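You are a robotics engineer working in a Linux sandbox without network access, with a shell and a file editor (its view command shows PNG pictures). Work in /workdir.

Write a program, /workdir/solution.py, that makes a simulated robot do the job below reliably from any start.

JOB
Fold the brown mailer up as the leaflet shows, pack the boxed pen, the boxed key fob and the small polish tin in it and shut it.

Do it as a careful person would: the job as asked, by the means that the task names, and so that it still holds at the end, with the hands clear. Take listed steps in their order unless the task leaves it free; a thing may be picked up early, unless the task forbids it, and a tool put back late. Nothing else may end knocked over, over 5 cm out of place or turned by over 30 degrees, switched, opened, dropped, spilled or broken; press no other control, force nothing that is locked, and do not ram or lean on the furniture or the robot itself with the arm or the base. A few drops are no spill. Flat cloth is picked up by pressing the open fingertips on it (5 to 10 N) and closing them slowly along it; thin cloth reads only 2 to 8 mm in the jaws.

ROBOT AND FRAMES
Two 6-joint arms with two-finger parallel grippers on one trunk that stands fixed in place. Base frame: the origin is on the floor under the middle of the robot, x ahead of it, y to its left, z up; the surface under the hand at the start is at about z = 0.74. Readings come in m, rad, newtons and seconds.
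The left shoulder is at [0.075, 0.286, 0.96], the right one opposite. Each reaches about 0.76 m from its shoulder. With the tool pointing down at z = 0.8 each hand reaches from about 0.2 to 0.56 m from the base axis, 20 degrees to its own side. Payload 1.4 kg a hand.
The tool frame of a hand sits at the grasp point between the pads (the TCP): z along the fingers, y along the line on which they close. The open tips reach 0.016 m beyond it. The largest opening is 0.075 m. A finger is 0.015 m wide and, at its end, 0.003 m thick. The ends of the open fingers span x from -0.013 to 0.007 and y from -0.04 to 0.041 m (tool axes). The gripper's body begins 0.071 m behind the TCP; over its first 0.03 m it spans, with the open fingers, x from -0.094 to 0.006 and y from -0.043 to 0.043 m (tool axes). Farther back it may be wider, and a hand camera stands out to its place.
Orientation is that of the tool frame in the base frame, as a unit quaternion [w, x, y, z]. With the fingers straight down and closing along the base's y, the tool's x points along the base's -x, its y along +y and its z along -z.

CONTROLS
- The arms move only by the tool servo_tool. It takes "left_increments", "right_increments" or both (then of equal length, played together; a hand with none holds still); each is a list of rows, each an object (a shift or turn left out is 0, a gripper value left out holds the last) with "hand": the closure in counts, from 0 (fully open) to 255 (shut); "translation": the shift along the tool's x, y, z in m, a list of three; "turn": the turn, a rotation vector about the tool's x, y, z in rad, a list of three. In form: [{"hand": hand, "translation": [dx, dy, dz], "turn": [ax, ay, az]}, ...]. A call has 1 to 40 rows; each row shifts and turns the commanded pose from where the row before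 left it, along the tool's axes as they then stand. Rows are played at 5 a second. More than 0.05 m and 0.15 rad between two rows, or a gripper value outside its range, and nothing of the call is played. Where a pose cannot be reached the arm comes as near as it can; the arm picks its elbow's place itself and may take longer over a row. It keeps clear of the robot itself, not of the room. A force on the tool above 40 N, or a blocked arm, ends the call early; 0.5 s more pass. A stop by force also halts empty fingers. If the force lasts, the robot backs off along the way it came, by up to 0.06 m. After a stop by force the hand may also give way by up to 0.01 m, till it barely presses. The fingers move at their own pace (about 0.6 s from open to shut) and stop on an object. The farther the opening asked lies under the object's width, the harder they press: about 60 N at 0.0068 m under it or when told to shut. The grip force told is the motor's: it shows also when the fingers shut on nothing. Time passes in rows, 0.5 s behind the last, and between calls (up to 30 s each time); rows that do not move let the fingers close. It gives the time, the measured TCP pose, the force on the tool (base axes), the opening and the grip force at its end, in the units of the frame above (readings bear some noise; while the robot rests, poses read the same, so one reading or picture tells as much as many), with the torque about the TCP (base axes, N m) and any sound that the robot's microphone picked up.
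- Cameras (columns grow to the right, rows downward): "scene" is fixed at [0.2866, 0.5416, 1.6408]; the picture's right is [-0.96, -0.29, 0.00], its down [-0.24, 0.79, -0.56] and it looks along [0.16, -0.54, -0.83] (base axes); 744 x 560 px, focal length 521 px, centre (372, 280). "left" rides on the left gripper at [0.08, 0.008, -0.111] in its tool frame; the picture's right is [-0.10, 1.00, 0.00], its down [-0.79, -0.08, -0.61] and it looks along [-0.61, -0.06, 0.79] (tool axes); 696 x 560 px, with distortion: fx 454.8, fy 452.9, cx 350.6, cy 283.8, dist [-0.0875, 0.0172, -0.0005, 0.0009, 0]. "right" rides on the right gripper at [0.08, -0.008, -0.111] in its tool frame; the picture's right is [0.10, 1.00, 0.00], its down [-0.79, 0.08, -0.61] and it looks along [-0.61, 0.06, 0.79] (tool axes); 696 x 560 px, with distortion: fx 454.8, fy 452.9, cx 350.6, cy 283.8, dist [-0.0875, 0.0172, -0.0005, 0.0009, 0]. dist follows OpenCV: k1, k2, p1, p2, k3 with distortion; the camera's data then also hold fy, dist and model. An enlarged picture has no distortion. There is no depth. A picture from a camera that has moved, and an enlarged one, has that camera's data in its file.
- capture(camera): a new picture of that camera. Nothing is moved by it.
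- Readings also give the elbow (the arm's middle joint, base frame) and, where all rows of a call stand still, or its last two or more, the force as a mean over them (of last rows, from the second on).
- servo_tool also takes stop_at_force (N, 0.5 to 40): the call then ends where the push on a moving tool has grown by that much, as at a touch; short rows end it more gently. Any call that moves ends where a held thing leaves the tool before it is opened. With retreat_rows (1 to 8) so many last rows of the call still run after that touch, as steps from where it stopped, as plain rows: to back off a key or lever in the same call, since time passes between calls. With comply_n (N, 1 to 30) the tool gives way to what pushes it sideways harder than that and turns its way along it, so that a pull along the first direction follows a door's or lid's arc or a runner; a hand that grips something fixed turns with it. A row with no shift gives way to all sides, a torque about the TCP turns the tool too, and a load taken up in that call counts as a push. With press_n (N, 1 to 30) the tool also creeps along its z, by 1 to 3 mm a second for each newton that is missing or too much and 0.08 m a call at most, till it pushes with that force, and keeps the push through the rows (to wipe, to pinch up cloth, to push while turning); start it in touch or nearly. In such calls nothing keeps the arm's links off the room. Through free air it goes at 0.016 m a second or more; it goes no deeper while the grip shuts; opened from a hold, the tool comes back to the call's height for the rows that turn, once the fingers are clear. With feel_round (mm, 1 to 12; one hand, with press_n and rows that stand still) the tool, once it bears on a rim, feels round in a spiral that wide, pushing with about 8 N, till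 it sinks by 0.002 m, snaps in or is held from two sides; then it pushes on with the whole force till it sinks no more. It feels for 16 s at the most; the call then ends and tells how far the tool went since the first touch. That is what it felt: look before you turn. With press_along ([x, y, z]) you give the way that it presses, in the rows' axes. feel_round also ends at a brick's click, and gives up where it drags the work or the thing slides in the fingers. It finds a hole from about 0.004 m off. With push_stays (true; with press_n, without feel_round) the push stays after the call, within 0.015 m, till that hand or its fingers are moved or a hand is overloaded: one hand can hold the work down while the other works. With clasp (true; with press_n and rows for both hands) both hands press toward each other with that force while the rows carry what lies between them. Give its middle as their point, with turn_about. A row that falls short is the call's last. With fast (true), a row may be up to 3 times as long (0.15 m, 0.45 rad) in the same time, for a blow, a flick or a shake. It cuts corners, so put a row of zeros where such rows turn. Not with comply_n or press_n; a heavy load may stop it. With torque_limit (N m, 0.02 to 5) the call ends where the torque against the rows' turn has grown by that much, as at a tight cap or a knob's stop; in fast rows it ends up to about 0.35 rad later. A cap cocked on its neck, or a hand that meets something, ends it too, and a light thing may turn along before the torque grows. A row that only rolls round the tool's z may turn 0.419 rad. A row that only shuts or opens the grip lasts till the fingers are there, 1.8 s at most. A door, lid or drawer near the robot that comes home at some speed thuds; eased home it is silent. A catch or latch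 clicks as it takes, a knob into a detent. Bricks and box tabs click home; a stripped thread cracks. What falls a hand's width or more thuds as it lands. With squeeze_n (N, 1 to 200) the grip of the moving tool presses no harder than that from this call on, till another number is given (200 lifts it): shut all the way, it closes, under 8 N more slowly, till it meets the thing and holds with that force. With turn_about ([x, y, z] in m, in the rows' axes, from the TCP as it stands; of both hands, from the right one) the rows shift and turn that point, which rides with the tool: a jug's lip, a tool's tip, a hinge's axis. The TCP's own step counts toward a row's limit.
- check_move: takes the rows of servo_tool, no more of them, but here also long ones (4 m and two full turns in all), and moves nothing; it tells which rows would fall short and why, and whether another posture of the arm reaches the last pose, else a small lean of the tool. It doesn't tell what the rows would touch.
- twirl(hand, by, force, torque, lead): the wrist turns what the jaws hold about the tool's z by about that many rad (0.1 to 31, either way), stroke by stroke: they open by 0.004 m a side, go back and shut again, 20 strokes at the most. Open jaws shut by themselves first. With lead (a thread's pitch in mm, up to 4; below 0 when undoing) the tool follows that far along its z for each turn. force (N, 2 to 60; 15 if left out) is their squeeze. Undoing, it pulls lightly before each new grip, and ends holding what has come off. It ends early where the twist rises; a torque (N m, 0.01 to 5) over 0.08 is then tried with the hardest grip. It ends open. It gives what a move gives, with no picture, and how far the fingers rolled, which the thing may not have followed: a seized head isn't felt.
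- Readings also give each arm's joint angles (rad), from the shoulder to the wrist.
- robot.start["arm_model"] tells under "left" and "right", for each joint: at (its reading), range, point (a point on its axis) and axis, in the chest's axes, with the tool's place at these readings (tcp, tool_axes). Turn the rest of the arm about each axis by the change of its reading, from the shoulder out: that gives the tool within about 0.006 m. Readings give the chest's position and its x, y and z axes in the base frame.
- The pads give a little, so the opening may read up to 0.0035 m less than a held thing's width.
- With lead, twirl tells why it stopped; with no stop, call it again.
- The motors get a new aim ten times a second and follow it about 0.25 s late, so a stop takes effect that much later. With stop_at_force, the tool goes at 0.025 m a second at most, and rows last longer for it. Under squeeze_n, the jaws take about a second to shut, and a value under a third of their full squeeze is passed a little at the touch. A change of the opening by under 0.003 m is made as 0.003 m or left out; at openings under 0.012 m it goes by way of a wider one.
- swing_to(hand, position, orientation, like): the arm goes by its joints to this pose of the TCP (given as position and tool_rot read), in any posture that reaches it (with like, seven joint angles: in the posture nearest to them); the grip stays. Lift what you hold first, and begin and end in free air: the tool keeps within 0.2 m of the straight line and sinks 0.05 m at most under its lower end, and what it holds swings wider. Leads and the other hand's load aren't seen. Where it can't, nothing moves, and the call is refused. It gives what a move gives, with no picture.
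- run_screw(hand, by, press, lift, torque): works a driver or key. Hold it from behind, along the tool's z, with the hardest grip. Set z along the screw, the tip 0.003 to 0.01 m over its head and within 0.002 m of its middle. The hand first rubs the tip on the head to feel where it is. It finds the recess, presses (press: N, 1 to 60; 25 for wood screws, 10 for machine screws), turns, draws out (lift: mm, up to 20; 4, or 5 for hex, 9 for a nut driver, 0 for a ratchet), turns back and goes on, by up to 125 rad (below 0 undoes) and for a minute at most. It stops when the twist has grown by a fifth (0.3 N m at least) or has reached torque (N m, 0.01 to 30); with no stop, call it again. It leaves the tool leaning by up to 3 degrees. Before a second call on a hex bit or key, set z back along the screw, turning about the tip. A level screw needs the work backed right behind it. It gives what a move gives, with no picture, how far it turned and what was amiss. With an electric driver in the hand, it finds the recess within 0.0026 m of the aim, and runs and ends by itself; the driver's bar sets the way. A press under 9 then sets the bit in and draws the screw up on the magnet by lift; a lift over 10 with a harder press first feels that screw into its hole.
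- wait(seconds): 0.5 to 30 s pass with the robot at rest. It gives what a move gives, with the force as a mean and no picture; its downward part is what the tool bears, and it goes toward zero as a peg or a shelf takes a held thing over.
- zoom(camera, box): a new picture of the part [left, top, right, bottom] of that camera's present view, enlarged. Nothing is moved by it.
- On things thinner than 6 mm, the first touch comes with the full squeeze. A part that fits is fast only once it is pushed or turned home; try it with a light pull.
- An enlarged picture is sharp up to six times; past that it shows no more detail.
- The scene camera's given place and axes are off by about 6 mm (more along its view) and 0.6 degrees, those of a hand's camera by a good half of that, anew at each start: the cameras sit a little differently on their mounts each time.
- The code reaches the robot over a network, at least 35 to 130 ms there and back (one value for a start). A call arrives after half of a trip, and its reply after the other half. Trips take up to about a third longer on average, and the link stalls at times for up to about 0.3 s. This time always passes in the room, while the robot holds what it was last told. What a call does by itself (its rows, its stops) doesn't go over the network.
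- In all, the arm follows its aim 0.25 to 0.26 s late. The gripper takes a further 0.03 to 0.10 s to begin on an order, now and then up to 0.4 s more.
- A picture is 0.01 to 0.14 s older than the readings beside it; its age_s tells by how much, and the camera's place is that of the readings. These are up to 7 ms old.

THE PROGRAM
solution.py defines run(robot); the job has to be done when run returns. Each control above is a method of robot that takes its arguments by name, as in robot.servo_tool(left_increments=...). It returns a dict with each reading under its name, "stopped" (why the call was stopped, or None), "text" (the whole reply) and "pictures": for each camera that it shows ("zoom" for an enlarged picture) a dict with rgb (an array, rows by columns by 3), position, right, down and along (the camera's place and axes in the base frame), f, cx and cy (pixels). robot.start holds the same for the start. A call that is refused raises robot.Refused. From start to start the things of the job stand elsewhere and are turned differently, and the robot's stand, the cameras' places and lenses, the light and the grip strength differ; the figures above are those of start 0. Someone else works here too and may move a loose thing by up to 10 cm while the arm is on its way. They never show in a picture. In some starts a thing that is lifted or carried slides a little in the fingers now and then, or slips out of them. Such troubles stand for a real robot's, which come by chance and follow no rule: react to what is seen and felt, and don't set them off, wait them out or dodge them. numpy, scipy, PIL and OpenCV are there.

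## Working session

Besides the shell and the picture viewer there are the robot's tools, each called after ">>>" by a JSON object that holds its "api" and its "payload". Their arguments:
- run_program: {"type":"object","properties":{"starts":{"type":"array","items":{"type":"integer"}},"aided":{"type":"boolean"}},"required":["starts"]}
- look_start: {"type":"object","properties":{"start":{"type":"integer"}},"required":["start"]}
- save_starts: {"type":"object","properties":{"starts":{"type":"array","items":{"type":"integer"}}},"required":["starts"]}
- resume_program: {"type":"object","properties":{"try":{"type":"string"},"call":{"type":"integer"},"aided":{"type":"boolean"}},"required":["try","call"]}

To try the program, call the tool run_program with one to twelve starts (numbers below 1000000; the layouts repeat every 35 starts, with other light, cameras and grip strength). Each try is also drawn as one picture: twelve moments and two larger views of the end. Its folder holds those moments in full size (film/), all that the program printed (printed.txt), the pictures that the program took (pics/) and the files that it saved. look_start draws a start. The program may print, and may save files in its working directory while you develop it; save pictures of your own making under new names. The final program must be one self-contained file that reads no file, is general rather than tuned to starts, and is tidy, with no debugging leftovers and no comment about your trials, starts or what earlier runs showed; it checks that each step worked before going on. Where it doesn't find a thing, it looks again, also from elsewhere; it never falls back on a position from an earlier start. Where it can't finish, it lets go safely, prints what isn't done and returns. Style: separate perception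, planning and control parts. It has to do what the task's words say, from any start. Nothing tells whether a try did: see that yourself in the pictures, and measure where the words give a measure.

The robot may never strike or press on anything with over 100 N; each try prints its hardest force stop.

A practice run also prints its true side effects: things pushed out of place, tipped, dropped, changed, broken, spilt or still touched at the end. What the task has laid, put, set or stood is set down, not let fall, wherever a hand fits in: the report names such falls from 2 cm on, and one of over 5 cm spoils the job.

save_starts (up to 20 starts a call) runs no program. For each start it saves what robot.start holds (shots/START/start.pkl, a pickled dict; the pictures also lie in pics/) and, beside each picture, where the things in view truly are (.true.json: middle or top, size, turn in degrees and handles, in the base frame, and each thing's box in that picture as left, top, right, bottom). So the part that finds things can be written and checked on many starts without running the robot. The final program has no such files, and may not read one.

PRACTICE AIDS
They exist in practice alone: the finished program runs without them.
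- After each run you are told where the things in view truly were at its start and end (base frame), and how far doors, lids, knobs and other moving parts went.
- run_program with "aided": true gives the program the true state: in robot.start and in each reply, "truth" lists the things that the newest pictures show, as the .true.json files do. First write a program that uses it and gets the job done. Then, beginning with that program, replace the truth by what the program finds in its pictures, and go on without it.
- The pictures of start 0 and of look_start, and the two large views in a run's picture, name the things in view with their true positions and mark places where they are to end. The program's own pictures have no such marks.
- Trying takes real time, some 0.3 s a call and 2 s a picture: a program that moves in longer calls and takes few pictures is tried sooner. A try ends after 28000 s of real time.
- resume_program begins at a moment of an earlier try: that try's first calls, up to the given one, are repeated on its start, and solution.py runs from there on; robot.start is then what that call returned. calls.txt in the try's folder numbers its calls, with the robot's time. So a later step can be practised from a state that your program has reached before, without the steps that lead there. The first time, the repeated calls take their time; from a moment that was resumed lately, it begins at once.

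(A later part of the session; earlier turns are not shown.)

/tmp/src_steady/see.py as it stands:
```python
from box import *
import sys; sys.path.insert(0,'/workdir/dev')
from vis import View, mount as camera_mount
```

```bash
cd /workdir && sed -n 400,760p src/moves.py
```

```text
        super().__init__(hand, world, f'{hand} outer wall', f'{hand} inner wall', 228)
        self.touch = carried(self.name) + [f'{hand} front ear', f'{hand} back ear']
        self.thrust = 0.2 * world.place[:3, 0] - Z
        pitch, skew, x = grid((42, 45, 48), (-6, 0, 6), (0.015, 0.025))
        self.turn = world.place[:3, :3] @ rot(Z, skew * DEG) @ rot(Y, -pitch * DEG) @ axes(-Z, -X)
        self.spot = np.c_[x, np.full(len(x), 0.228 * SIGN[hand]), 0 * x]
        self.liking = -0.01 * np.abs(pitch - 45) - 0.03 * np.abs(skew) + 5 * x

    def at(self, world, off=0.0):
        frame = world.frames()[self.carrier]
        direction = frame[:3, 2]
        corner = tip_against(self.turn, apply(frame, self.spot) - direction * off, direction, 0.0015)
        return corner @ shift(Y * SIGN[self.hand] * (OPEN / 2 + 0.0015))

    def astride(self, height=0.006):
        """Where the fingers close on the double wall, with the heel so far above it."""
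        heel = self.spot * X + [-0.06, 0.1 * SIGN[self.hand], HEIGHT + CARD + height]
        return pose(self.turn, apply(self.world.place, heel)) @ shift(-HEEL)

    def clear(self, world):
        return shift(turned(world.frames()[self.carrier], Y * SIGN[self.hand] * 0.035)) @ self.at(world, 0.018)

    def exits(self):
        return self.world,

    def worlds(self):
        return [self.loaded(angle) for angle in self.angles()]

    def stations(self):
        done = self.loaded(270)
        aimed = aimed_for(self.world.chains[self.hand], self.astride(0), self.thrust * LOCKING[-1], HEEL)
        return super().stations() + [Station(self.astride(), OPEN, done, self.touch, 0.11),
                                     Station(aimed, 0, done.emptied(), ['table'], 0.5),
                                     Station(shift(Z * 0.075) @ self.astride(), 0.05, done)]


class Wing(Sweep):
    """One of the open fingers turns a lid wing in until the jaws can squeeze it flat on the lid."""
    varied = ('turn', 'side', 'spot', 'liking')
    width, follow, reach = OPEN, np.zeros(3), 0.06

    def __init__(self, hand, world):
        name = f'{hand} lid wing'
        super().__init__(hand, world, name, name, 128)
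        self.touch = [name]
        pitch, skew, self.side = grid(np.arange(0, 56, 5), (-8, 0, 8), (1, -1))
        inward = axes(-Y * SIGN[hand], np.outer(self.side, -X * SIGN[hand]))
        self.turn = world.frames()['lid'][:3, :3] @ rot(X, skew * DEG) @ rot(Z, -pitch * SIGN[hand] * DEG) @ inward
        self.side = np.sign(self.turn[:, :, 1] @ world.frames()['lid'][:3, 2])
        self.spot = np.tile([0.192, 0.139 * SIGN[hand], 0], (len(pitch), 1))
        self.liking = -0.004 * pitch - 0.02 * np.abs(skew)

    def loaded(self, angle):
        sway = 13 * self.bent(angle) * np.cos(angle * DEG) * np.interp(angle, (self.end, 160), (1, 0))
        return self.world.but(folds={self.name: angle, 'lid': self.world.folds['lid'] + sway})

    def relaxed(self, angle, share=1):
        world = self.loaded(angle + share * (95 - angle))
        return world.but(folds={'lid': world.folds['lid'] * (1 - share) + self.world.folds['lid'] * share})

    def at(self, world, off=0.0, width=OPEN):
        frame = world.frames()[self.carrier]
        corner = tip_against(self.turn, apply(frame, self.spot) - frame[:3, 2] * off, frame[:3, 2], 0.0015)
        return corner @ shift(-Y * np.asarray(self.side)[..., None] * (width / 2 + 0.0015))

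    def clear(self, world):
        return self.at(world, 0.016) @ shift(-Z * 0.035)

    def squeezing(self):
        """Poses and openings with which the jaws close on wing and lid."""
        widths = np.linspace(OPEN, 0.012, 8)
        angles = np.linspace(self.end, 172, 8)
        return [self.at(self.loaded(angle), 0, width) for angle, width in zip(angles, widths)], widths

    def stations(self):
        flat = Station(self.squeezing()[0][-1], 0.012, self.loaded(172), [self.name, 'lid'], 0.09)
        return super().stations() + [flat]


class Flap(Sweep):
    """The fingers take the tuck flap by its faces and bend it while the lid leans back."""
    varied = ('grasp', 'spot', 'liking')
    width, reach = 0.04, 0.05

    def __init__(self, hand, world, end=112, recline=-40):
        super().__init__(hand, world, 'tuck flap', 'tuck flap', end)
        self.touch, self.recline = ['tuck flap'], recline - world.folds['lid']
        skew, facing, y = grid(np.arange(-45, 46, 15), (1, -1), (-0.04, 0, 0.04))
        self.grasp = rot(Z, skew * DEG) @ axes(-X, facing[:, None] * Y)
        self.spot = np.c_[np.full(len(y), 0.28), y, np.full(len(y), CARD / 2)]
        self.liking = -0.002 * np.abs(skew) - 2 * np.abs(y)

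    @property
    def turn(self):
        return self.at(self.world)[..., :3, :3]

    def loaded(self, angle):
        share = (angle - self.start) / (self.end - self.start)
        return self.world.but(folds={self.name: angle, 'lid': self.world.folds['lid'] + share * self.recline})

    def relaxed(self, angle, share=1):
        world = super().relaxed(angle, share)
        bend = world.folds['lid'] - self.world.folds['lid']
        return world.but(folds={'lid': world.folds['lid'] - share * 0.55 * bend})

    def at(self, world, off=0.0):
        return world.frames()[self.carrier] @ pose(self.grasp, self.spot) @ shift(-Z * (TIP + off))

    def clear(self, world):
        return self.at(world, 0.055)

    def push(self, angle):
        return -3 * self.bent(angle) * self.loaded(angle).frames()['lid'][:3, 2]


class Carry(Move):
    """The right hand takes an item from where it lies and sets it down at a spot on the mailer's floor."""
    varied = ('grasp', 'taken', 'put', 'liking')
    hand = 'right'

    def __init__(self, world, name, source, spots):
        self.world, self.name, across = world, name, ITEMS[name][0]
        self.width, self.loose = min(across + 0.028, OPEN), across + 0.009
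        yaws = np.arange(0, 360, 30 if name == 'tin' else 180)
        pitch, first, last, tilt, drop, where = grid(np.arange(-45, 46, 7.5), yaws, yaws, (-10, 0, 10, 20, 28),
                                                     (0.002, 0.007, 0.012), range(len(spots)))
        turn = rot(X, pitch * DEG) @ axes(-Z, Y)
        self.grasp = pose(turn, np.outer(0.003 + 0.005 * np.abs(turn[:, 2, 0]), Z)) @ shift(-Z * TIP)
        self.taken = source @ pose(rot(Z, first * DEG))
        raised = CARD + np.maximum(drop, np.abs(np.sin(tilt * DEG)) * (across / 2 + 0.003) + 0.002)
        spots = np.c_[np.array(spots)[where], raised]
        self.put = world.place @ pose(rot(Y, -tilt * DEG) @ rot(Z, last * DEG), spots)
        self.liking = -0.003 * np.abs(pitch) - 0.004 * np.abs(tilt) - 20 * raised

    def above(self):
        """Where the item hangs over the mailer before it is lowered."""
        way = self.world.place[:3, 0] * -0.025 + Z * 0.095
        return shift(way) @ self.put @ self.grasp

    def lowering(self):
        return [shift(self.world.place[:3, 0] * -0.004 + Z * 0.025) @ self.put @ self.grasp, self.put @ self.grasp]

    def stations(self):
        world, taking = self.world.without(self.name), self.taken @ self.grasp
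        return ([Station(tools, self.loose, world, ['floor', 'table']) for tools in self.lowering()[::-1]]
                + [Station(self.above(), self.loose, world), Station(taking, self.width, world, ['board'])]
                + [Station(shift(Z * height) @ taking, self.width, world) for height in (0.04, 0.09)])


class Shove(Move):
    """The shut fingertips push an item over the mailer's floor."""
    varied = ('turn', 'liking')

    def __init__(self, hand, world, name, source, spot):
        self.hand, self.world, self.name, self.source = hand, world, name, source
        self.way = (apply(world.place, np.r_[spot, 0]) - source[:3, 3]) * [1, 1, 0]
        self.turn = orientations(50, 10, 16)
        ahead = turned(np.swapaxes(self.turn, -1, -2), unit(self.way))
        self.liking = -0.3 * np.abs(ahead[:, 2])

    def at(self, share, off=0.0):
        ahead = unit(self.way)
        back = np.abs(turned(inv(self.source), ahead)[0]) if self.name == 'pen' else 1
        leaning = np.maximum(-(self.turn[..., 2] @ ahead) / -self.turn[..., 2, 2], 0)[..., None] * 0.008
        rear = self.source[:3, 3] + self.way * share - ahead * (ITEMS[self.name][0] / 2 / back + off + leaning)
        return tip_against(self.turn, rear + Z * 0.008, ahead)

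    def clear(self, share):
        return shift(Z * 0.03) @ self.at(share, 0.007) @ shift(-Z * 0.07)

    def stations(self):
        world = self.world.without(self.name)
        return ([Station(self.at(share, off), 0, world, ['floor', 'table']) for share, off in ((0, 0.007), (1, 0))]
                + [Station(self.clear(share), 0, world) for share in (0, 1)])


class Shut(Move):
    """The open fingers draw the lid over, pinch its fold so that the tuck flap turns in, and lead it into the box."""
    varied = ('lean', 'facing', 'first', 'spot', 'liking')
    reach = 0.034

    def __init__(self, hand, world):
        self.hand, self.world = hand, world
        self.lean, self.facing, self.first, y = grid(np.arange(-45, 46, 15), (1, -1), (-10, 0, 10, 20), (-0.02, 0, 0.02))
        self.spot = np.outer(y, Y)
        self.liking = -0.003 * np.abs(self.lean) - 0.005 * self.first - 3 * np.abs(y)

    def state(self, lid, flap):
        return self.world.but(folds={'lid': lid, 'tuck flap': flap})

    def states(self):
        """Lid angle, flap angle, and how far the rear finger stands off the lid, all along the move."""
        lid, flap = self.world.folds['lid'], self.world.folds['tuck flap']
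        drawn = max(lid + 2, 46)
        return np.array([(lid, flap, 1), ((lid + drawn) / 2, flap + 20, 1), (drawn, flap + 16, 0), (50, 116, 0), (70, 112, 0)])

    def at(self, lid, flap, apart):
        """Tool pose and opening with a fingertip on each side of the fold."""
        frames = self.state(lid, flap).frames()
        hinge = PANELS['tuck flap'].hinge * X
        front, rear = apply(frames['tuck flap'], hinge + X * self.reach), apply(frames['lid'], hinge - X * self.reach)
        chord = turned(inv(self.world.place), rear - front)
        share = np.interp(lid, (self.world.folds['lid'], 46), (1, 0)) if apart else 0
        pitch = share * self.first * DEG + (1 - share) * np.arctan2(chord[2], chord[0]) * (1 - apart)
        turn = self.world.place[:3, :3] @ rot(Y, -pitch) @ rot(X, self.lean * DEG) @ axes(-Z, np.multiply.outer(self.facing, Y))
        width = np.linalg.norm(chord) + apart * (OPEN - np.linalg.norm(chord))
        closing = turned(self.world.place @ pose(rot(Y, -pitch)), X)
        return pose(turn, front + turned(self.world.place, self.spot) + closing * width / 2) @ shift(-Z * TIP), width

    def pressing(self, lid):
        """Pose of the open hand whose rear fingertip bears on the lid."""
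        tool, width = self.at(*self.states()[-1])
        rear = PANELS['tuck flap'].hinge * X - X * self.reach
        moved = apply(self.state(lid, 90).frames()['lid'], rear) - apply(self.state(70, 90).frames()['lid'], rear)
        side = np.sign(tool[..., :3, 1] @ self.world.place[:3, 0])[..., None]
        return shift(moved) @ tool @ shift(-Y * side * (OPEN - width) / 2)

    def clear(self):
        behind = -self.world.frames()['tuck flap'][:3, 2] * 0.02
        return shift(behind + Z * 0.02) @ self.at(*self.states()[0])[0]

    def stations(self):
        touch = ['lid', 'tuck flap', 'front wall']
        shut = self.state(90, 90)
        return ([Station(*self.at(*state), self.state(*state[:2]), touch, 0.04) for state in self.states()]
                + [Station(self.pressing(90), OPEN, shut, ['lid']), Station(self.clear(), OPEN, self.world)])


def ranked(move, others=None):
    """The possible candidates, best first, with their merits."""
    merits = rate(move.hand, move.stations(), others)
    for spread in move.refinements:
        move = move.pick(np.argsort(-merits - move.liking)[:30]).scattered(spread)
        merits = rate(move.hand, move.stations(), others)
    order = np.argsort(-merits - move.liking)
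    order = order[merits[order] > GOOD_ENOUGH]
    return move.pick(order), merits[order]


def best(moves, others=None):
    """The best candidate of any of the moves and its merit, or None."""
    found = [(move.pick(0), merits[0]) for move, merits in (ranked(move, others) for move in moves) if len(merits)]
    return max(found, key=lambda each: each[1] + each[0].liking, default=(None, -1))


def best_pair(move, holder, tries=14):
    """The best candidates of a move and of the other hand's hold that keep clear of each other, and their merit."""
    move, merits = ranked(move)
    if not len(merits):
        return None, None, -np.inf
    holder, hold_merits = ranked(holder)
    result, top = (None, None, -np.inf), -np.inf
    if len(hold_merits):
        some = np.unique(np.geomspace(1, len(hold_merits), 500).astype(int) - 1)
        holder, hold_merits = holder.pick(some), hold_merits[some]
        held = np.array([station.spheres(holder.hand, ...) for station in holder.stations()[:2]])
        for k in np.unique(np.geomspace(1, len(merits), tries).astype(int) - 1):
            one = move.pick(k)
            if merits[k] + one.liking + holder.liking.max() <= top:
                break
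            both = np.minimum(np.minimum(hold_merits, merits[k]), merit(apart(held, one.swept()).min(0)))
            scores = np.where(both > GOOD_ENOUGH, both + holder.liking + one.liking - holder.strain(one), -np.inf)
            if scores.max() > top:
                top, result = scores.max(), (one, holder.pick(scores.argmax()), scores.max())
    return result


class Gaze(Move):
    """The hand's camera looks at a point from free air."""
    varied = ('tools', 'liking')

    def __init__(self, hand, world, point, mount, width, distances=(0.24, 0.3), steepest=60):
        turns = orientations(steepest, 15)
        which, distance = grid(range(len(turns)), distances)
        cameras = pose(turns[which] @ rot(X, -0.12), point - turns[which][:, :, 2] * distance[:, None])
        self.hand, self.world, self.width, self.tools = hand, world, width, cameras @ inv(mount)
        self.liking = np.zeros(len(which))

    def stations(self):
        return [Station(tools, self.width, self.world) for tools in (self.tools, self.tools @ shift(Z * 0.03))]


FLOOR_SPOTS = [(x, y) for x in (-0.03, -0.01, 0.01, 0.03) for y in (-0.08, -0.03, 0.03, 0.08)]


def side_spots(hand):
    return [(x, y * SIGN[hand]) for x in (-0.04, -0.02, 0, 0.02, 0.04) for y in (0.125, 0.145, 0.165)]


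def free_edges(name):
    """Who may take a wall by which edge: hand, panel, spots on its edge and the way outward there."""
    if name == 'back wall':
        return [('left', 'left lid wing', [(0.2372, 0.112), (0.2345, 0.1195)], (0.94, 0.34))]
    if name == 'front wall':
        return [(hand, name, [(-0.1315, y) for y in (-0.075, -0.04, 0.04, 0.075)], (-1, 0)) for hand in HANDS]
    side = name.split()[0]
    return [(side, f'{side} inner wall', [(x, 0.249 * SIGN[side]) for x in (0, -0.03, 0.03)], (0, SIGN[side]))]


def wall_moves(world, name, peak):
    """The next moves towards bending a wall to the peak angle, each with the spots where the other hand may hold."""
    options = []
    for hand, carrier, spots, outward in free_edges(name):
        raised = apply(world.frames()[carrier], np.r_[spots[0], 0])[2] - TABLE
        if raised < GAP_TO_HOOK:
            end, width, holds = 42 if carrier == name else 30, OPEN, FLOOR_SPOTS
        elif 'outer' in name:
            end, width, holds = peak, OPEN, FLOOR_SPOTS
        elif world.folds[name] < 22:
            end, width, holds = 90, OPEN, FLOOR_SPOTS
        else:
            end, width, holds = peak, 0.032, FLOOR_SPOTS + side_spots(OTHER[hand])
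        options.append((Hook(hand, world, name, carrier, end, spots, outward, width), holds))
    return options


def rocking_moves(world):
    """How one hand rocks the blank, the other props the front wall, and the first then presses the floor down."""
    plans = []
    for hand in HANDS:
        rock, quality = best([Rock(hand, world.but())])
        if rock:
            prop = Prop(OTHER[hand], rock)
            prop = prop.pick(rate(prop.hand, prop.stations()[:1], rock.swept()) > GOOD_ENOUGH)
            spots = [(x, y) for x, y in FLOOR_SPOTS if abs(x) < 0.02]
            prop, holder, score = best_pair(prop, Press(hand, prop.worlds(), spots))
            plans += [(min(quality + 0.5, score), rock, prop, holder)] if prop else []
    if not plans:
        raise Trouble('no way to get under the front wall')
    return max(plans, key=lambda plan: plan[0])[1:]


def ear_moves(world, name, peak):
    side = name.split()[0]
    return [(Ear(side, world, name, peak), FLOOR_SPOTS + side_spots(OTHER[side]))]


def places_between(first, last, count):
    ends = [(*place[:2, 3], heading(place)) for place in (first, last)]
    return on_table(*np.linspace(*ends, count).T)


def drag_presses(world, goal):
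    """A press for each hand with which the two drag the mailer to the goal."""
    worlds = [world.but(place) for place in places_between(world.place, goal, 3)]
    presses, others = {}, None
    for hand in HANDS[::-1]:
        spots = [(x, y * SIGN[hand]) for x in (0, 0.035) for y in (0.07, 0.14, 0.21)]
        presses[hand], _ = best([Press(hand, worlds, spots, [-abs(abs(y) - 0.14) - x for x, y in spots])], others)
        if presses[hand] is None:
            raise Trouble(f'the {hand} hand cannot drag the mailer')
        others = presses[hand].swept()
    return presses
```

```bash
cd /workdir && cat src/ctl.py
```

```text
from moves import *
from see import *
# ======================================================================================================================
# Control of the arms
# ======================================================================================================================

LINK_MASSES = ((1, 0.9, 0.08, 1.09), (2, 0.8, 0.2, 1.27), (3, 0.47, 0.38, 1.3), (4, 0.4, 0.42, 1.284),
               (5, 0.7, 0.48, 1.28))
PLAY = np.array([0.15, 0.11, 0.05, 0.04, 0.13, 0.14]) * DEG
DROOP = np.array([0, 0.003, 0.003, 0, 0, 0])


class Arm:
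    """Turns true tool poses into commands for soft joints with friction, and readings into true tool poses."""
    contact = Z * TIP

    def __init__(self, hand, chain, reply):
        self.hand, self.chain, self.nominal = hand, chain, Chain(hand)
        self.mount, self.load, self.opening = camera_mount(hand), np.zeros(3), OPEN
        self.lead, self.slack = np.zeros(6), np.zeros(6)
        self.motors = np.delete(reply[f'{hand}_joint angles'], 2)
        self.read(reply)
        self.command, self.goal = self.reading, self.tool

    def read(self, reply):
        w, x, y, z = reply[f'{self.hand}_tool_rot']
        self.reading = pose(Rotation.from_quat([x, y, z, w]).as_matrix(), reply[f'{self.hand}_position'])
        self.width = reply[f'{self.hand}_width']
        motors = np.delete(reply[f'{self.hand}_joint angles'], 2)
        tool, weights = self.nominal.tool(motors), np.repeat([4, 0.8], 3)
        error = np.r_[self.reading[:3, 3] - tool[:3, 3], rotvec(self.reading[:3, :3] @ tool[:3, :3].T)]
        jacobian = self.nominal.jacobian(motors) * weights[:, None]
        motors = motors + np.linalg.solve(jacobian.T @ jacobian + np.eye(6), jacobian.T @ (error * weights))
        moved = motors - self.motors
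        self.slack = np.clip(self.slack + np.where(np.abs(moved) > 0.0015, moved / PLAY, 0), -1, 1)
        self.motors = motors

    def relax(self):
        """Take the present pose for the goal, with no load."""
        self.load, self.lead = np.zeros(3), np.zeros(6)
        self.goal = self.tool

    def weight(self, joints):
        """Torque of the arm's own weight on each joint."""
        links, (points, directions) = self.nominal.links(joints), self.nominal.joint_lines(joints)
        torque = np.zeros(6)
        for k, mass, x, z in LINK_MASSES:
            levers = apply(links[k], [x, 0.3 * self.chain.sign, z]) - points[:k + 1]
            torque[:k + 1] -= 9.81 * mass * np.cross(directions[:k + 1], levers)[:, 2]
        return torque

    def friction(self, joints):
        """How far each joint's aim has to lead it before it moves."""
        return np.array([7, 2.3 * abs(self.weight(joints)[1]), 19, 14, 15, 15]) * 1e-3

    def effort(self, force, joints=None):
        return self.chain.effort(self.motors if joints is None else joints, force, self.contact)

    @property
    def joints(self):
        return self.motors + FLEX * (self.weight(self.motors) - self.effort(self.load)) - PLAY * self.slack

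    @property
    def tool(self):
        return self.chain.tool(self.joints)

    def spheres(self):
        return arm_spheres(self.chain, self.chain.solve(self.goal)[0], self.opening)

    def aims(self, path, forces):
        """Aims for the motors that take the tool along the path while it pushes with the forces."""
        aims, previous = [], self.chain.solve(self.goal)[0]
        for joints, force in zip(self.chain.solve(np.array(path))[0], forces):
            self.lead, previous = np.clip(self.lead + (joints - previous) / 0.002, -1, 1), joints
            aims.append(joints + self.lead * (self.friction(joints) + PLAY) - FLEX * self.weight(joints) - DROOP
                        + self.effort(force, joints) * (1 / GAINS + FLEX))
        self.goal, self.load = path[-1], np.array(forces[-1], float)
        return aims

    def felt(self):
        """The force with which the fingertips push, from how far the moving joints trail their aims."""
        friction = self.friction(self.motors)
        trailing = self.nominal.solve(self.command)[0] + DROOP - self.motors - self.slack * friction
        yielding = self.effort(np.eye(3)) / GAINS[:, None]
        return np.linalg.lstsq(yielding / friction[:, None], trailing / friction, rcond=None)[0]

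    def give(self, direction):
        """How far the fingertips yield along the direction for each newton."""
        return self.effort(direction) ** 2 @ (1 / GAINS + FLEX)

    def nudge(self):
        """An aim that takes each joint the rest of its way to the goal."""
        aim, friction = self.nominal.solve(self.command)[0], self.friction(self.motors)
        error = self.chain.solve(self.goal)[0] - self.joints
        way, off = np.sign(error), np.abs(error) > np.repeat([0.0015, 0.004], 3)
        still = self.motors + self.effort(self.load) / GAINS
        self.lead = np.where(off, way, self.lead)
        return np.where(off, still + way * np.maximum((aim - still) * way, 0.85 * friction) + 0.8 * error, aim)


class Body:
    """Both arms and the cameras."""

    def __init__(self, robot, world):
        self.robot, self.world = robot, world
        self.arms = {hand: Arm(hand, world.chains[hand], robot.start) for hand in HANDS}
        self.clicks = 0

    def call(self, name, **arguments):
        try:
            return getattr(self.robot, name)(**arguments)
        except self.robot.Refused as refusal:
            raise Trouble(f'{name} was refused: {refusal}') from refusal

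    def drive(self, name, **arguments):
        reply = self.call(name, **arguments)
        for arm in self.arms.values():
            arm.read(reply)
        self.clicks += str(reply.get('heard', '')).count('click')
        return reply

    def send(self, aims, widths=(), again=True, **options):
        """Play lists of motor aims and of openings, all equally long, by hand."""
        widths, steps = dict(widths), {hand: [] for hand in aims}
        previous = {hand: self.arms[hand].nominal.solve(self.arms[hand].command)[0] for hand in aims}
        for k in range(len(next(iter(aims.values())))):
            aim = {hand: np.clip(aims[hand][k], LOWEST + 0.005, HIGHEST - 0.005) for hand in aims}
            for parts in range(1, 40):
                tools = {hand: self.arms[hand].nominal.tool(np.linspace(previous[hand], aim[hand], parts + 1))
                         for hand in aims}
                if all(np.all(np.less(gap(*pair), (0.048, 0.145))) for way in tools.values() for pair in zip(way, way[1:])):
                    break
            for hand in aims:
                steps[hand] += [(tool, widths[hand][k] if hand in widths else None) for tool in tools[hand][1:]]
            previous = aim
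        for first in range(0, len(next(iter(steps.values()))), 40):
            rows = {f'{hand}_increments': [self.row(self.arms[hand], *step) for step in steps[hand][first:first + 40]]
                    for hand in aims}
            reply = self.drive('servo_tool', **rows, **options)
            short = [f'{key}: {value}' for key, value in reply.items() if 'out of reach' in key]
            if reply['stopped'] or short:
                wanted = {hand: [self.arms[hand].nominal.solve(self.arms[hand].command)[0]] for hand in aims}
                near = all(gap(self.arms[hand].command, self.arms[hand].reading)[0] < 0.05 for hand in aims)
                for hand in aims:
                    self.regain(hand)
                if again and near and not reply['stopped']:
                    self.send(wanted, again=False)
                    continue
                for hand in aims:
                    self.arms[hand].relax()
                raise Trouble(reply['stopped'] or short[0])

    @staticmethod
    def row(arm, tool, width):
        step, arm.command = untwist(inv(arm.command) @ tool), tool
        row = {'translation': step[:3].tolist(), 'turn': step[3:].tolist()}
        if width is not None:
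            row['hand'], arm.opening = int(round(255 * (1 - width / OPEN))), width
        return row

    def regain(self, hand):
        """After a call that ended early or fell short, make the commanded pose a known one again."""
        arm = self.arms[hand]
        arm.command = arm.reading
        x, y, z, w = Rotation.from_matrix(arm.command[:3, :3]).as_quat()
        with suppress(Trouble):
            self.drive('swing_to', hand=hand, position=arm.command[:3, 3].tolist(), orientation=[w, x, y, z])

    def follow(self, hand, path, force=(0, 0, 0), width=None, **options):
        """Move through the poses, one a row; force and width are one value or one for each pose."""
        aims = self.arms[hand].aims(path, np.broadcast_to(force, (len(path), 3)))
        self.send({hand: aims}, {} if width is None else {hand: np.broadcast_to(width, len(path))}, **options)

    def go(self, hand, *tools, step=0.01, **options):
        self.follow(hand, line(self.arms[hand].goal, tools, step), **options)

    def bear(self, hand, force):
        """Change the tool's push gradually."""
        arm = self.arms[hand]
        self.follow(hand, [arm.goal] * 3, np.linspace(arm.load, force, 4)[1:])

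    def grip(self, hand, width, **options):
        arm = self.arms[hand]
        self.follow(hand, [arm.goal] * 4, arm.load, width, **options)

    def pinch(self, hand, squeeze, rows=6):
        """Shut the fingers with that force."""
        arm = self.arms[hand]
        self.follow(hand, [arm.goal] * rows, arm.load, 0, squeeze_n=squeeze)
        arm.opening = arm.width

    def settle(self, hand, tolerance=0.0015, tries=3):
        arm = self.arms[hand]
        for _ in range(tries):
            if gap(arm.tool @ shift(Z * TIP), arm.goal @ shift(Z * TIP))[0] > tolerance:
                self.send({hand: [arm.nudge()]})

    def travel(self, hand, tool, width=None):
        """Go to a pose through free air."""
        arm = self.arms[hand]
        width = arm.opening if width is None else width
        start, goal = arm.chain.solve(np.array([arm.goal, tool]))[0]
        legs = route(self.world, hand, start, goal, max(width, arm.opening), self.arms[OTHER[hand]].spheres())
        joints = np.concatenate([np.r_[leg[:-2:2], leg[-2:]] for leg in legs])
        self.follow(hand, list(arm.chain.tool(joints)), width=width)

    def look(self, camera):
        return View(self.call('capture', camera=camera)['pictures'][camera])

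    def zoom(self, camera, box):
        return View(self.call('zoom', camera=camera, box=[int(edge) for edge in box])['pictures']['zoom'])
```

```bash
cd /workdir && cat src/job.py
```

```text
from ctl import *
from vis import find_blank, fit_flat, find_tips, fit_mount
# ======================================================================================================================
# The job
# ======================================================================================================================

PARKED = {'left': pose(rot(Z, 0.9) @ rot(Y, -0.3) @ axes(-Z, -X), [0.29, 0.58, 0.97]),
          'right': pose(rot(Z, -0.2) @ rot(Y, -0.3) @ axes(-Z, -X), [0.36, -0.4, 0.97])}


def fit_chain(chain, mount, sightings):
    """Joint offsets and base pose that best explain where the camera was seen to be."""
    spread = np.repeat([0.015, 0.05, 0.012, 0.008], 3)
    joints, cameras, weights = map(np.array, zip(*sightings))

    def misfit(values):
        chain.offset = values[:6] * spread[:6]
        chain.base = shift(chain.points[0]) @ twist(values[6:] * spread[6:]) @ shift(-chain.points[0])
        errors = inv(cameras) @ chain.tool(joints) @ mount
        errors = np.c_[errors[:, :3, 3], rotvec(errors[:, :3, :3])]
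        return np.r_[values, (weights @ errors[..., None]).ravel()]

    return misfit(least_squares(misfit, np.zeros(12), loss='soft_l1', f_scale=2, max_nfev=30).x)[12:].reshape(-1, 6)


class Job:
    def __init__(self, robot):
        self.world = World()
        self.body = Body(robot, self.world)
        self.arms = self.body.arms

    def park(self, hand):
        self.body.travel(hand, PARKED[hand])

    def calibrate(self, hand):
        arm, place = self.arms[hand], self.world.place
        options = [ranked(Gaze(hand, self.world, apply(place, [x, y * SIGN[hand], 0]), arm.mount, OPEN, steepest=45),
                          self.arms[OTHER[hand]].spheres())
                   for x, y in ((0, 0.1), (0.12, 0.06), (0, -0.05))]
        tools = np.concatenate([gaze.tools[merits > 0.8] for gaze, merits in options])
        joints = arm.chain.solve(tools)[0] * [1.5, 1.5, 1.5, 1, 1, 0.6]
        chosen = [np.linalg.norm(joints - joints.mean(0), axis=1).argmin()]
        while len(chosen) < 7:
            chosen.append(np.linalg.norm(joints[:, None] - joints[chosen], axis=2).min(1).argmax())
        views, postures = [], []
        for k in sorted(chosen, key=lambda k: joints[k, 5]):
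            self.body.travel(hand, tools[k], OPEN)
            views.append(self.body.look(hand))
            postures.append(arm.joints)
        arm.mount = fit_mount(views[0], find_tips(views, hand), hand)
        for coarse in (True, False):
            sightings, info = [], []
            for view, joints in zip(views, postures):
                camera, weight, _, count, share = fit_flat(view, inv(place) @ arm.chain.tool(joints) @ arm.mount, coarse,
                                                           (14, 9, 6, 4, 3, 3) if coarse else (8, 5, 3, 3))
                info.append((count, round(float(share), 2)))
                if count > 50 and share > 0.6:
                    spread = np.linalg.inv(weight + np.eye(6)) + np.diag(np.repeat([0.0007, 0.002], 3) ** 2)
                    sightings.append((joints, place @ camera, np.linalg.cholesky(np.linalg.inv(spread)).T))
            errors = fit_chain(arm.chain, arm.mount, sightings)
        print(hand, info, np.linalg.norm(errors, axis=1), arm.chain.offset / DEG)
        arm.goal = arm.tool
        self.park(hand)

    holder = None

    def make_room(self, move):
        """Park the other arm if it is in the way of the move."""
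        other = OTHER[move.hand]
        if apart(move.swept(), self.arms[other].spheres()).min() < 0.015:
            self.park(other)

    def press(self, press, force, raised=0.0):
        """Press the mailer on the table, where it may be raised so far."""
        body, hand, place = self.body, press.hand, press.worlds[0].place
        body.travel(hand, shift(Z * raised) @ press.clear(place), 0)
        body.go(hand, press.at(place, raised + 0.006))
        body.settle(hand, 0.003, 1)
        body.go(hand, press.at(place, -0.001), step=0.003)
        body.bear(hand, -Z * force)

    def lift_off(self, hand):
        lifted = shift(Z * 0.01) @ self.arms[hand].goal
        self.body.bear(hand, np.zeros(3))
        self.body.go(hand, lifted, lifted @ shift(-Z * 0.04))

    def let_go(self):
        holder, self.holder = self.holder, None
        if holder:
            self.lift_off(holder.hand)

    def drag(self, goal):
        self.let_go()
        presses = drag_presses(self.world, goal)
        for press in presses.values():
            self.tell(press)
            self.make_room(press)
            self.press(press, 5)
        start = self.world.place
        count = int(max(gap(start @ shift(Y * y), goal @ shift(Y * y))[0] for y in (-0.2, 0.2)) / 0.008) + 4
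        aims = {}
        for hand, press in presses.items():
            path = [press.at(place, -0.001) for place in places_between(start, goal, count)]
            pull = 2 * unit(path[-1][:3, 3] - path[0][:3, 3]) - 5 * Z
            aims[hand] = self.arms[hand].aims(path + path[-1:], [pull] * count + [-5 * Z])
        self.body.send(aims)
        self.world.place = goal
        for hand in HANDS:
            self.lift_off(hand)

    def brace(self, options):
        """Choose among the moves, and hold the mailer for it unless the present hold will do."""
        if self.holder:
            hand = self.holder.hand
            held, contact = self.holder.swept()[:2], self.holder.stations()[1].contact
            usable = [move for move, spots in options if move.hand != hand and tuple(self.holder.spot[:2]) in spots
                      and min(world.clearance(held[1], *contact) for world in move.worlds()) > 0.006]
            move, quality = best(usable, held)
            if move and quality - self.holder.strain(move) > 0.3:
                return move
        pairs = [best_pair(move, Press(OTHER[move.hand], move.worlds(), spots)) for move, spots in options]
        move, holder, quality = max(pairs, key=lambda pair: pair[2])
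        if move is None:
            raise Trouble(f'no way to fold the {options[0][0].name}')
        self.let_go()
        self.tell(holder, quality)
        self.make_room(holder)
        self.press(holder, HOLDING)
        self.holder = holder
        return move

    def crease(self, name, moves, least, aim):
        """Bend a panel until it stays at the least angle or more."""
        peak = aim / KEPT_SHARE + ELASTIC
        for _ in range(7):
            if self.world.folds[name] >= least:
                return
            move = self.brace(moves(self.world, name, peak))
            self.tell(move)
            self.fold(move)
            self.sync(move.hand)
            if move.end == peak:
                peak = min(peak + max(aim - self.world.folds[name] - 2, 0) / KEPT_SHARE, peak + 20, 178)
        raise Trouble(f'the {name} does not stay folded')

    def prop_front(self):
        """Give the front wall a first bend, so that a finger can get behind it."""
        body, world, level = self.body, self.world, self.world.place
        self.let_go()
        rock, prop, holder = rocking_moves(world)
        for move in (rock, prop, holder):
            self.tell(move)
        self.make_room(rock)
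        self.engage(rock)
        self.sweep(rock)
        world.place = prop.lifted.place
        body.travel(prop.hand, prop.clear(prop.world), prop.width)
        body.go(prop.hand, prop.at(prop.world, 0.015), prop.at(prop.world))
        body.settle(prop.hand)
        self.note('under', prop)
        self.withdraw(rock, rock.end)
        world.place = rocked(rock.world, 10).place
        self.press(holder, HOLDING, 0.015)
        world.place, self.holder = level, holder
        self.note('pressed', prop)
        body.bear(prop.hand, prop.push(prop.start))
        self.withdraw(prop, self.sweep(prop))

    def sweep(self, move):
        """Follow the panel's arc in stages; returns the angle at which the finger stopped."""
        arm, angles = self.arms[move.hand], [move.start]
        while (left := abs(move.end - angles[-1])) > 1e-6:
            angles.append(angles[-1] + move.way * min(0.008 / np.linalg.norm(move.lever(angles[-1])) / DEG, 6, left))
        for stage in np.array_split(angles[1:], len(angles) // (16 if move.on_table else 6) + 1):
            self.body.follow(move.hand, [move.at(move.loaded(angle)) for angle in stage], [move.push(angle) for angle in stage])
            error = apply(arm.tool, Z * TIP) - apply(arm.goal, Z * TIP)
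            self.note('stage', move)
            if isinstance(move, Hook) and error @ move.inward(stage[-1]) > 0.012 or np.linalg.norm(error) > 0.028:
                return stage[-1]
            ahead = move.ahead(stage[-1])
            missing = -(error @ ahead) / arm.give(ahead)
            move.stiffer = np.clip(move.stiffer + 0.7 * missing / move.resistance(stage[-1]), 0.5, 2.2)
        if move.end > 100:
            self.body.settle(move.hand, 0.003, 2)
            self.note('settled', move)
        return move.end

    def engage(self, move):
        """Bring the finger to the panel."""
        body, hand = self.body, move.hand
        body.travel(hand, move.clear(move.world), move.width)
        near, there = move.at(move.world, 0.015), move.at(move.world)
        if move.on_table:
            body.go(hand, shift(Z * 0.005) @ near)
            body.settle(hand)
            body.go(hand, shift(-Z * 0.002) @ near, step=0.003)
            body.bear(hand, -2 * Z)
            body.go(hand, shift(-Z * 0.002) @ there, step=0.003, force=-2 * Z)
            body.bear(hand, move.push(move.start) - Z)
        else:
            body.go(hand, near)
            body.settle(hand, 0.002, 2)
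            body.go(hand, there, step=0.004)
            body.bear(hand, move.push(move.start))
        self.note('in', move)

    def withdraw(self, move, peak):
        """Let the panel spring back, and take the finger away."""
        shares, rest = np.linspace(0, 1, 9)[1:], move.relaxed(peak)
        self.body.follow(move.hand, [move.at(move.relaxed(peak, share)) for share in shares],
                         [move.push(peak) * (1 - share) ** 2 for share in shares])
        self.body.go(move.hand, move.at(rest, 0.016), move.clear(rest))
        self.world.folds = rest.folds
        self.note('off', move)

    def fold(self, move):
        self.engage(move)
        self.withdraw(move, self.sweep(move))

    def plan(self, move):
        """The best candidate of the move that keeps clear of the other arm where it is."""
        move, _ = best([move], self.arms[OTHER[move.hand]].spheres())
        self.tell(move)
        return move

    def tug(self, hand, wall, meanwhile):
        """Hold a wall upright by its ear while the other hand does something."""
        body = self.body
        move = self.plan(Tug(hand, self.world, wall))
        body.travel(hand, move.clear(move.world), move.width)
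        body.settle(hand, 0.003, 1)
        body.go(hand, move.at(move.world))
        body.pinch(hand, 20)
        self.note('grasp %.4f' % self.arms[hand].width, move)
        body.bear(hand, -6 * Z)
        angles = np.linspace(move.start, move.end, 8)
        body.follow(hand, [move.at(move.loaded(angle)) for angle in angles], [move.push(angle) for angle in angles])
        self.note('drawn', move)
        meanwhile()
        body.bear(hand, np.zeros(3))
        body.grip(hand, move.width, squeeze_n=200)
        body.go(hand, move.clear(move.loaded(move.end)))
        self.sync(hand)
        self.note('off', move)

    def roll(self, move):
        """Roll an inner wall over the ears and pinch the double wall."""
        body, side, arm = self.body, move.hand, self.arms[move.hand]
        self.engage(move)
        if self.sweep(move) != move.end:
            raise Trouble(f'the {side} inner wall is stuck')
        body.go(side, move.astride(0.004), step=0.005)
        body.grip(side, 0.032)
        body.settle(side, 0.002)
        self.world.folds = move.loaded(270).folds
        for _ in range(30):
            body.pinch(side, 60, 12)
            self.note('pinch %.4f' % arm.width, move)
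            if arm.width < 0.01:
                return
        raise Trouble(f'the {side} inner wall does not go down')

    def lock(self, move):
        """Press the pinched double wall down until its tabs click into the floor."""
        body, side, arm = self.body, move.hand, self.arms[move.hand]
        clicks, arm.contact, outward = body.clicks, HEEL, 3 * SIGN[side] * self.world.place[:3, 1]
        body.bear(side, outward)
        body.grip(side, 0.013)
        body.go(side, move.astride(-0.002), step=0.003, force=outward)
        for force in LOCKING:
            if body.clicks == clicks or force < 20:
                body.bear(side, outward + move.thrust * force)
                self.note('press %d %.4f' % (force, arm.width), move)
        body.bear(side, np.zeros(3))
        arm.contact = Z * TIP
        if body.clicks == clicks:
            raise Trouble(f'the tabs of the {side} wall do not click')

    def clamp(self, clamp):
        body, hand, place = self.body, clamp.hand, clamp.worlds[0].place
        body.travel(hand, clamp.clear(place), clamp.width)
        body.settle(hand, 0.003, 1)
        body.go(hand, clamp.at(place, 0.02), clamp.at(place))
        body.settle(hand, 0.002, 1)
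        body.pinch(hand, 25)
        body.bear(hand, -6 * Z)
        self.holder = clamp

    def unclamp(self):
        clamp, self.holder = self.holder, None
        self.body.bear(clamp.hand, np.zeros(3))
        self.body.grip(clamp.hand, clamp.width, squeeze_n=200)
        self.body.go(clamp.hand, clamp.at(self.world.place, 0.02), clamp.clear(self.world.place))

    def fold_wing(self, move):
        body, hand = self.body, move.hand
        self.engage(move)
        if self.sweep(move) == move.end:
            path, widths = move.squeezing()
            body.follow(hand, path, width=widths)
            self.note('squeezing', move)
            body.pinch(hand, 20)
            self.note('squeezed %.4f' % self.arms[hand].width, move)
            body.follow(hand, path[::-1], width=widths[::-1], squeeze_n=200)
        self.withdraw(move, move.end)

    def fold_flap(self, move):
        body, hand = self.body, move.hand
        body.travel(hand, move.clear(move.world), move.width)
        body.settle(hand, 0.003, 1)
        body.go(hand, move.at(move.world))
        body.pinch(hand, 25)
        self.note('grasp %.4f' % self.arms[hand].width, move)
        angles = np.linspace(move.start, move.end, 24)
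        for stage in np.array_split(angles, 4):
            body.follow(hand, [move.at(move.loaded(angle)) for angle in stage], [move.push(angle) for angle in stage])
            self.note('stage', move)
        shares, rest = np.linspace(0, 1, 9)[1:], move.relaxed(move.end)
        body.follow(hand, [move.at(move.relaxed(move.end, share)) for share in shares])
        body.grip(hand, move.width, squeeze_n=200)
        body.go(hand, move.clear(rest))
        self.world.folds = rest.folds
        self.note('off', move)
```

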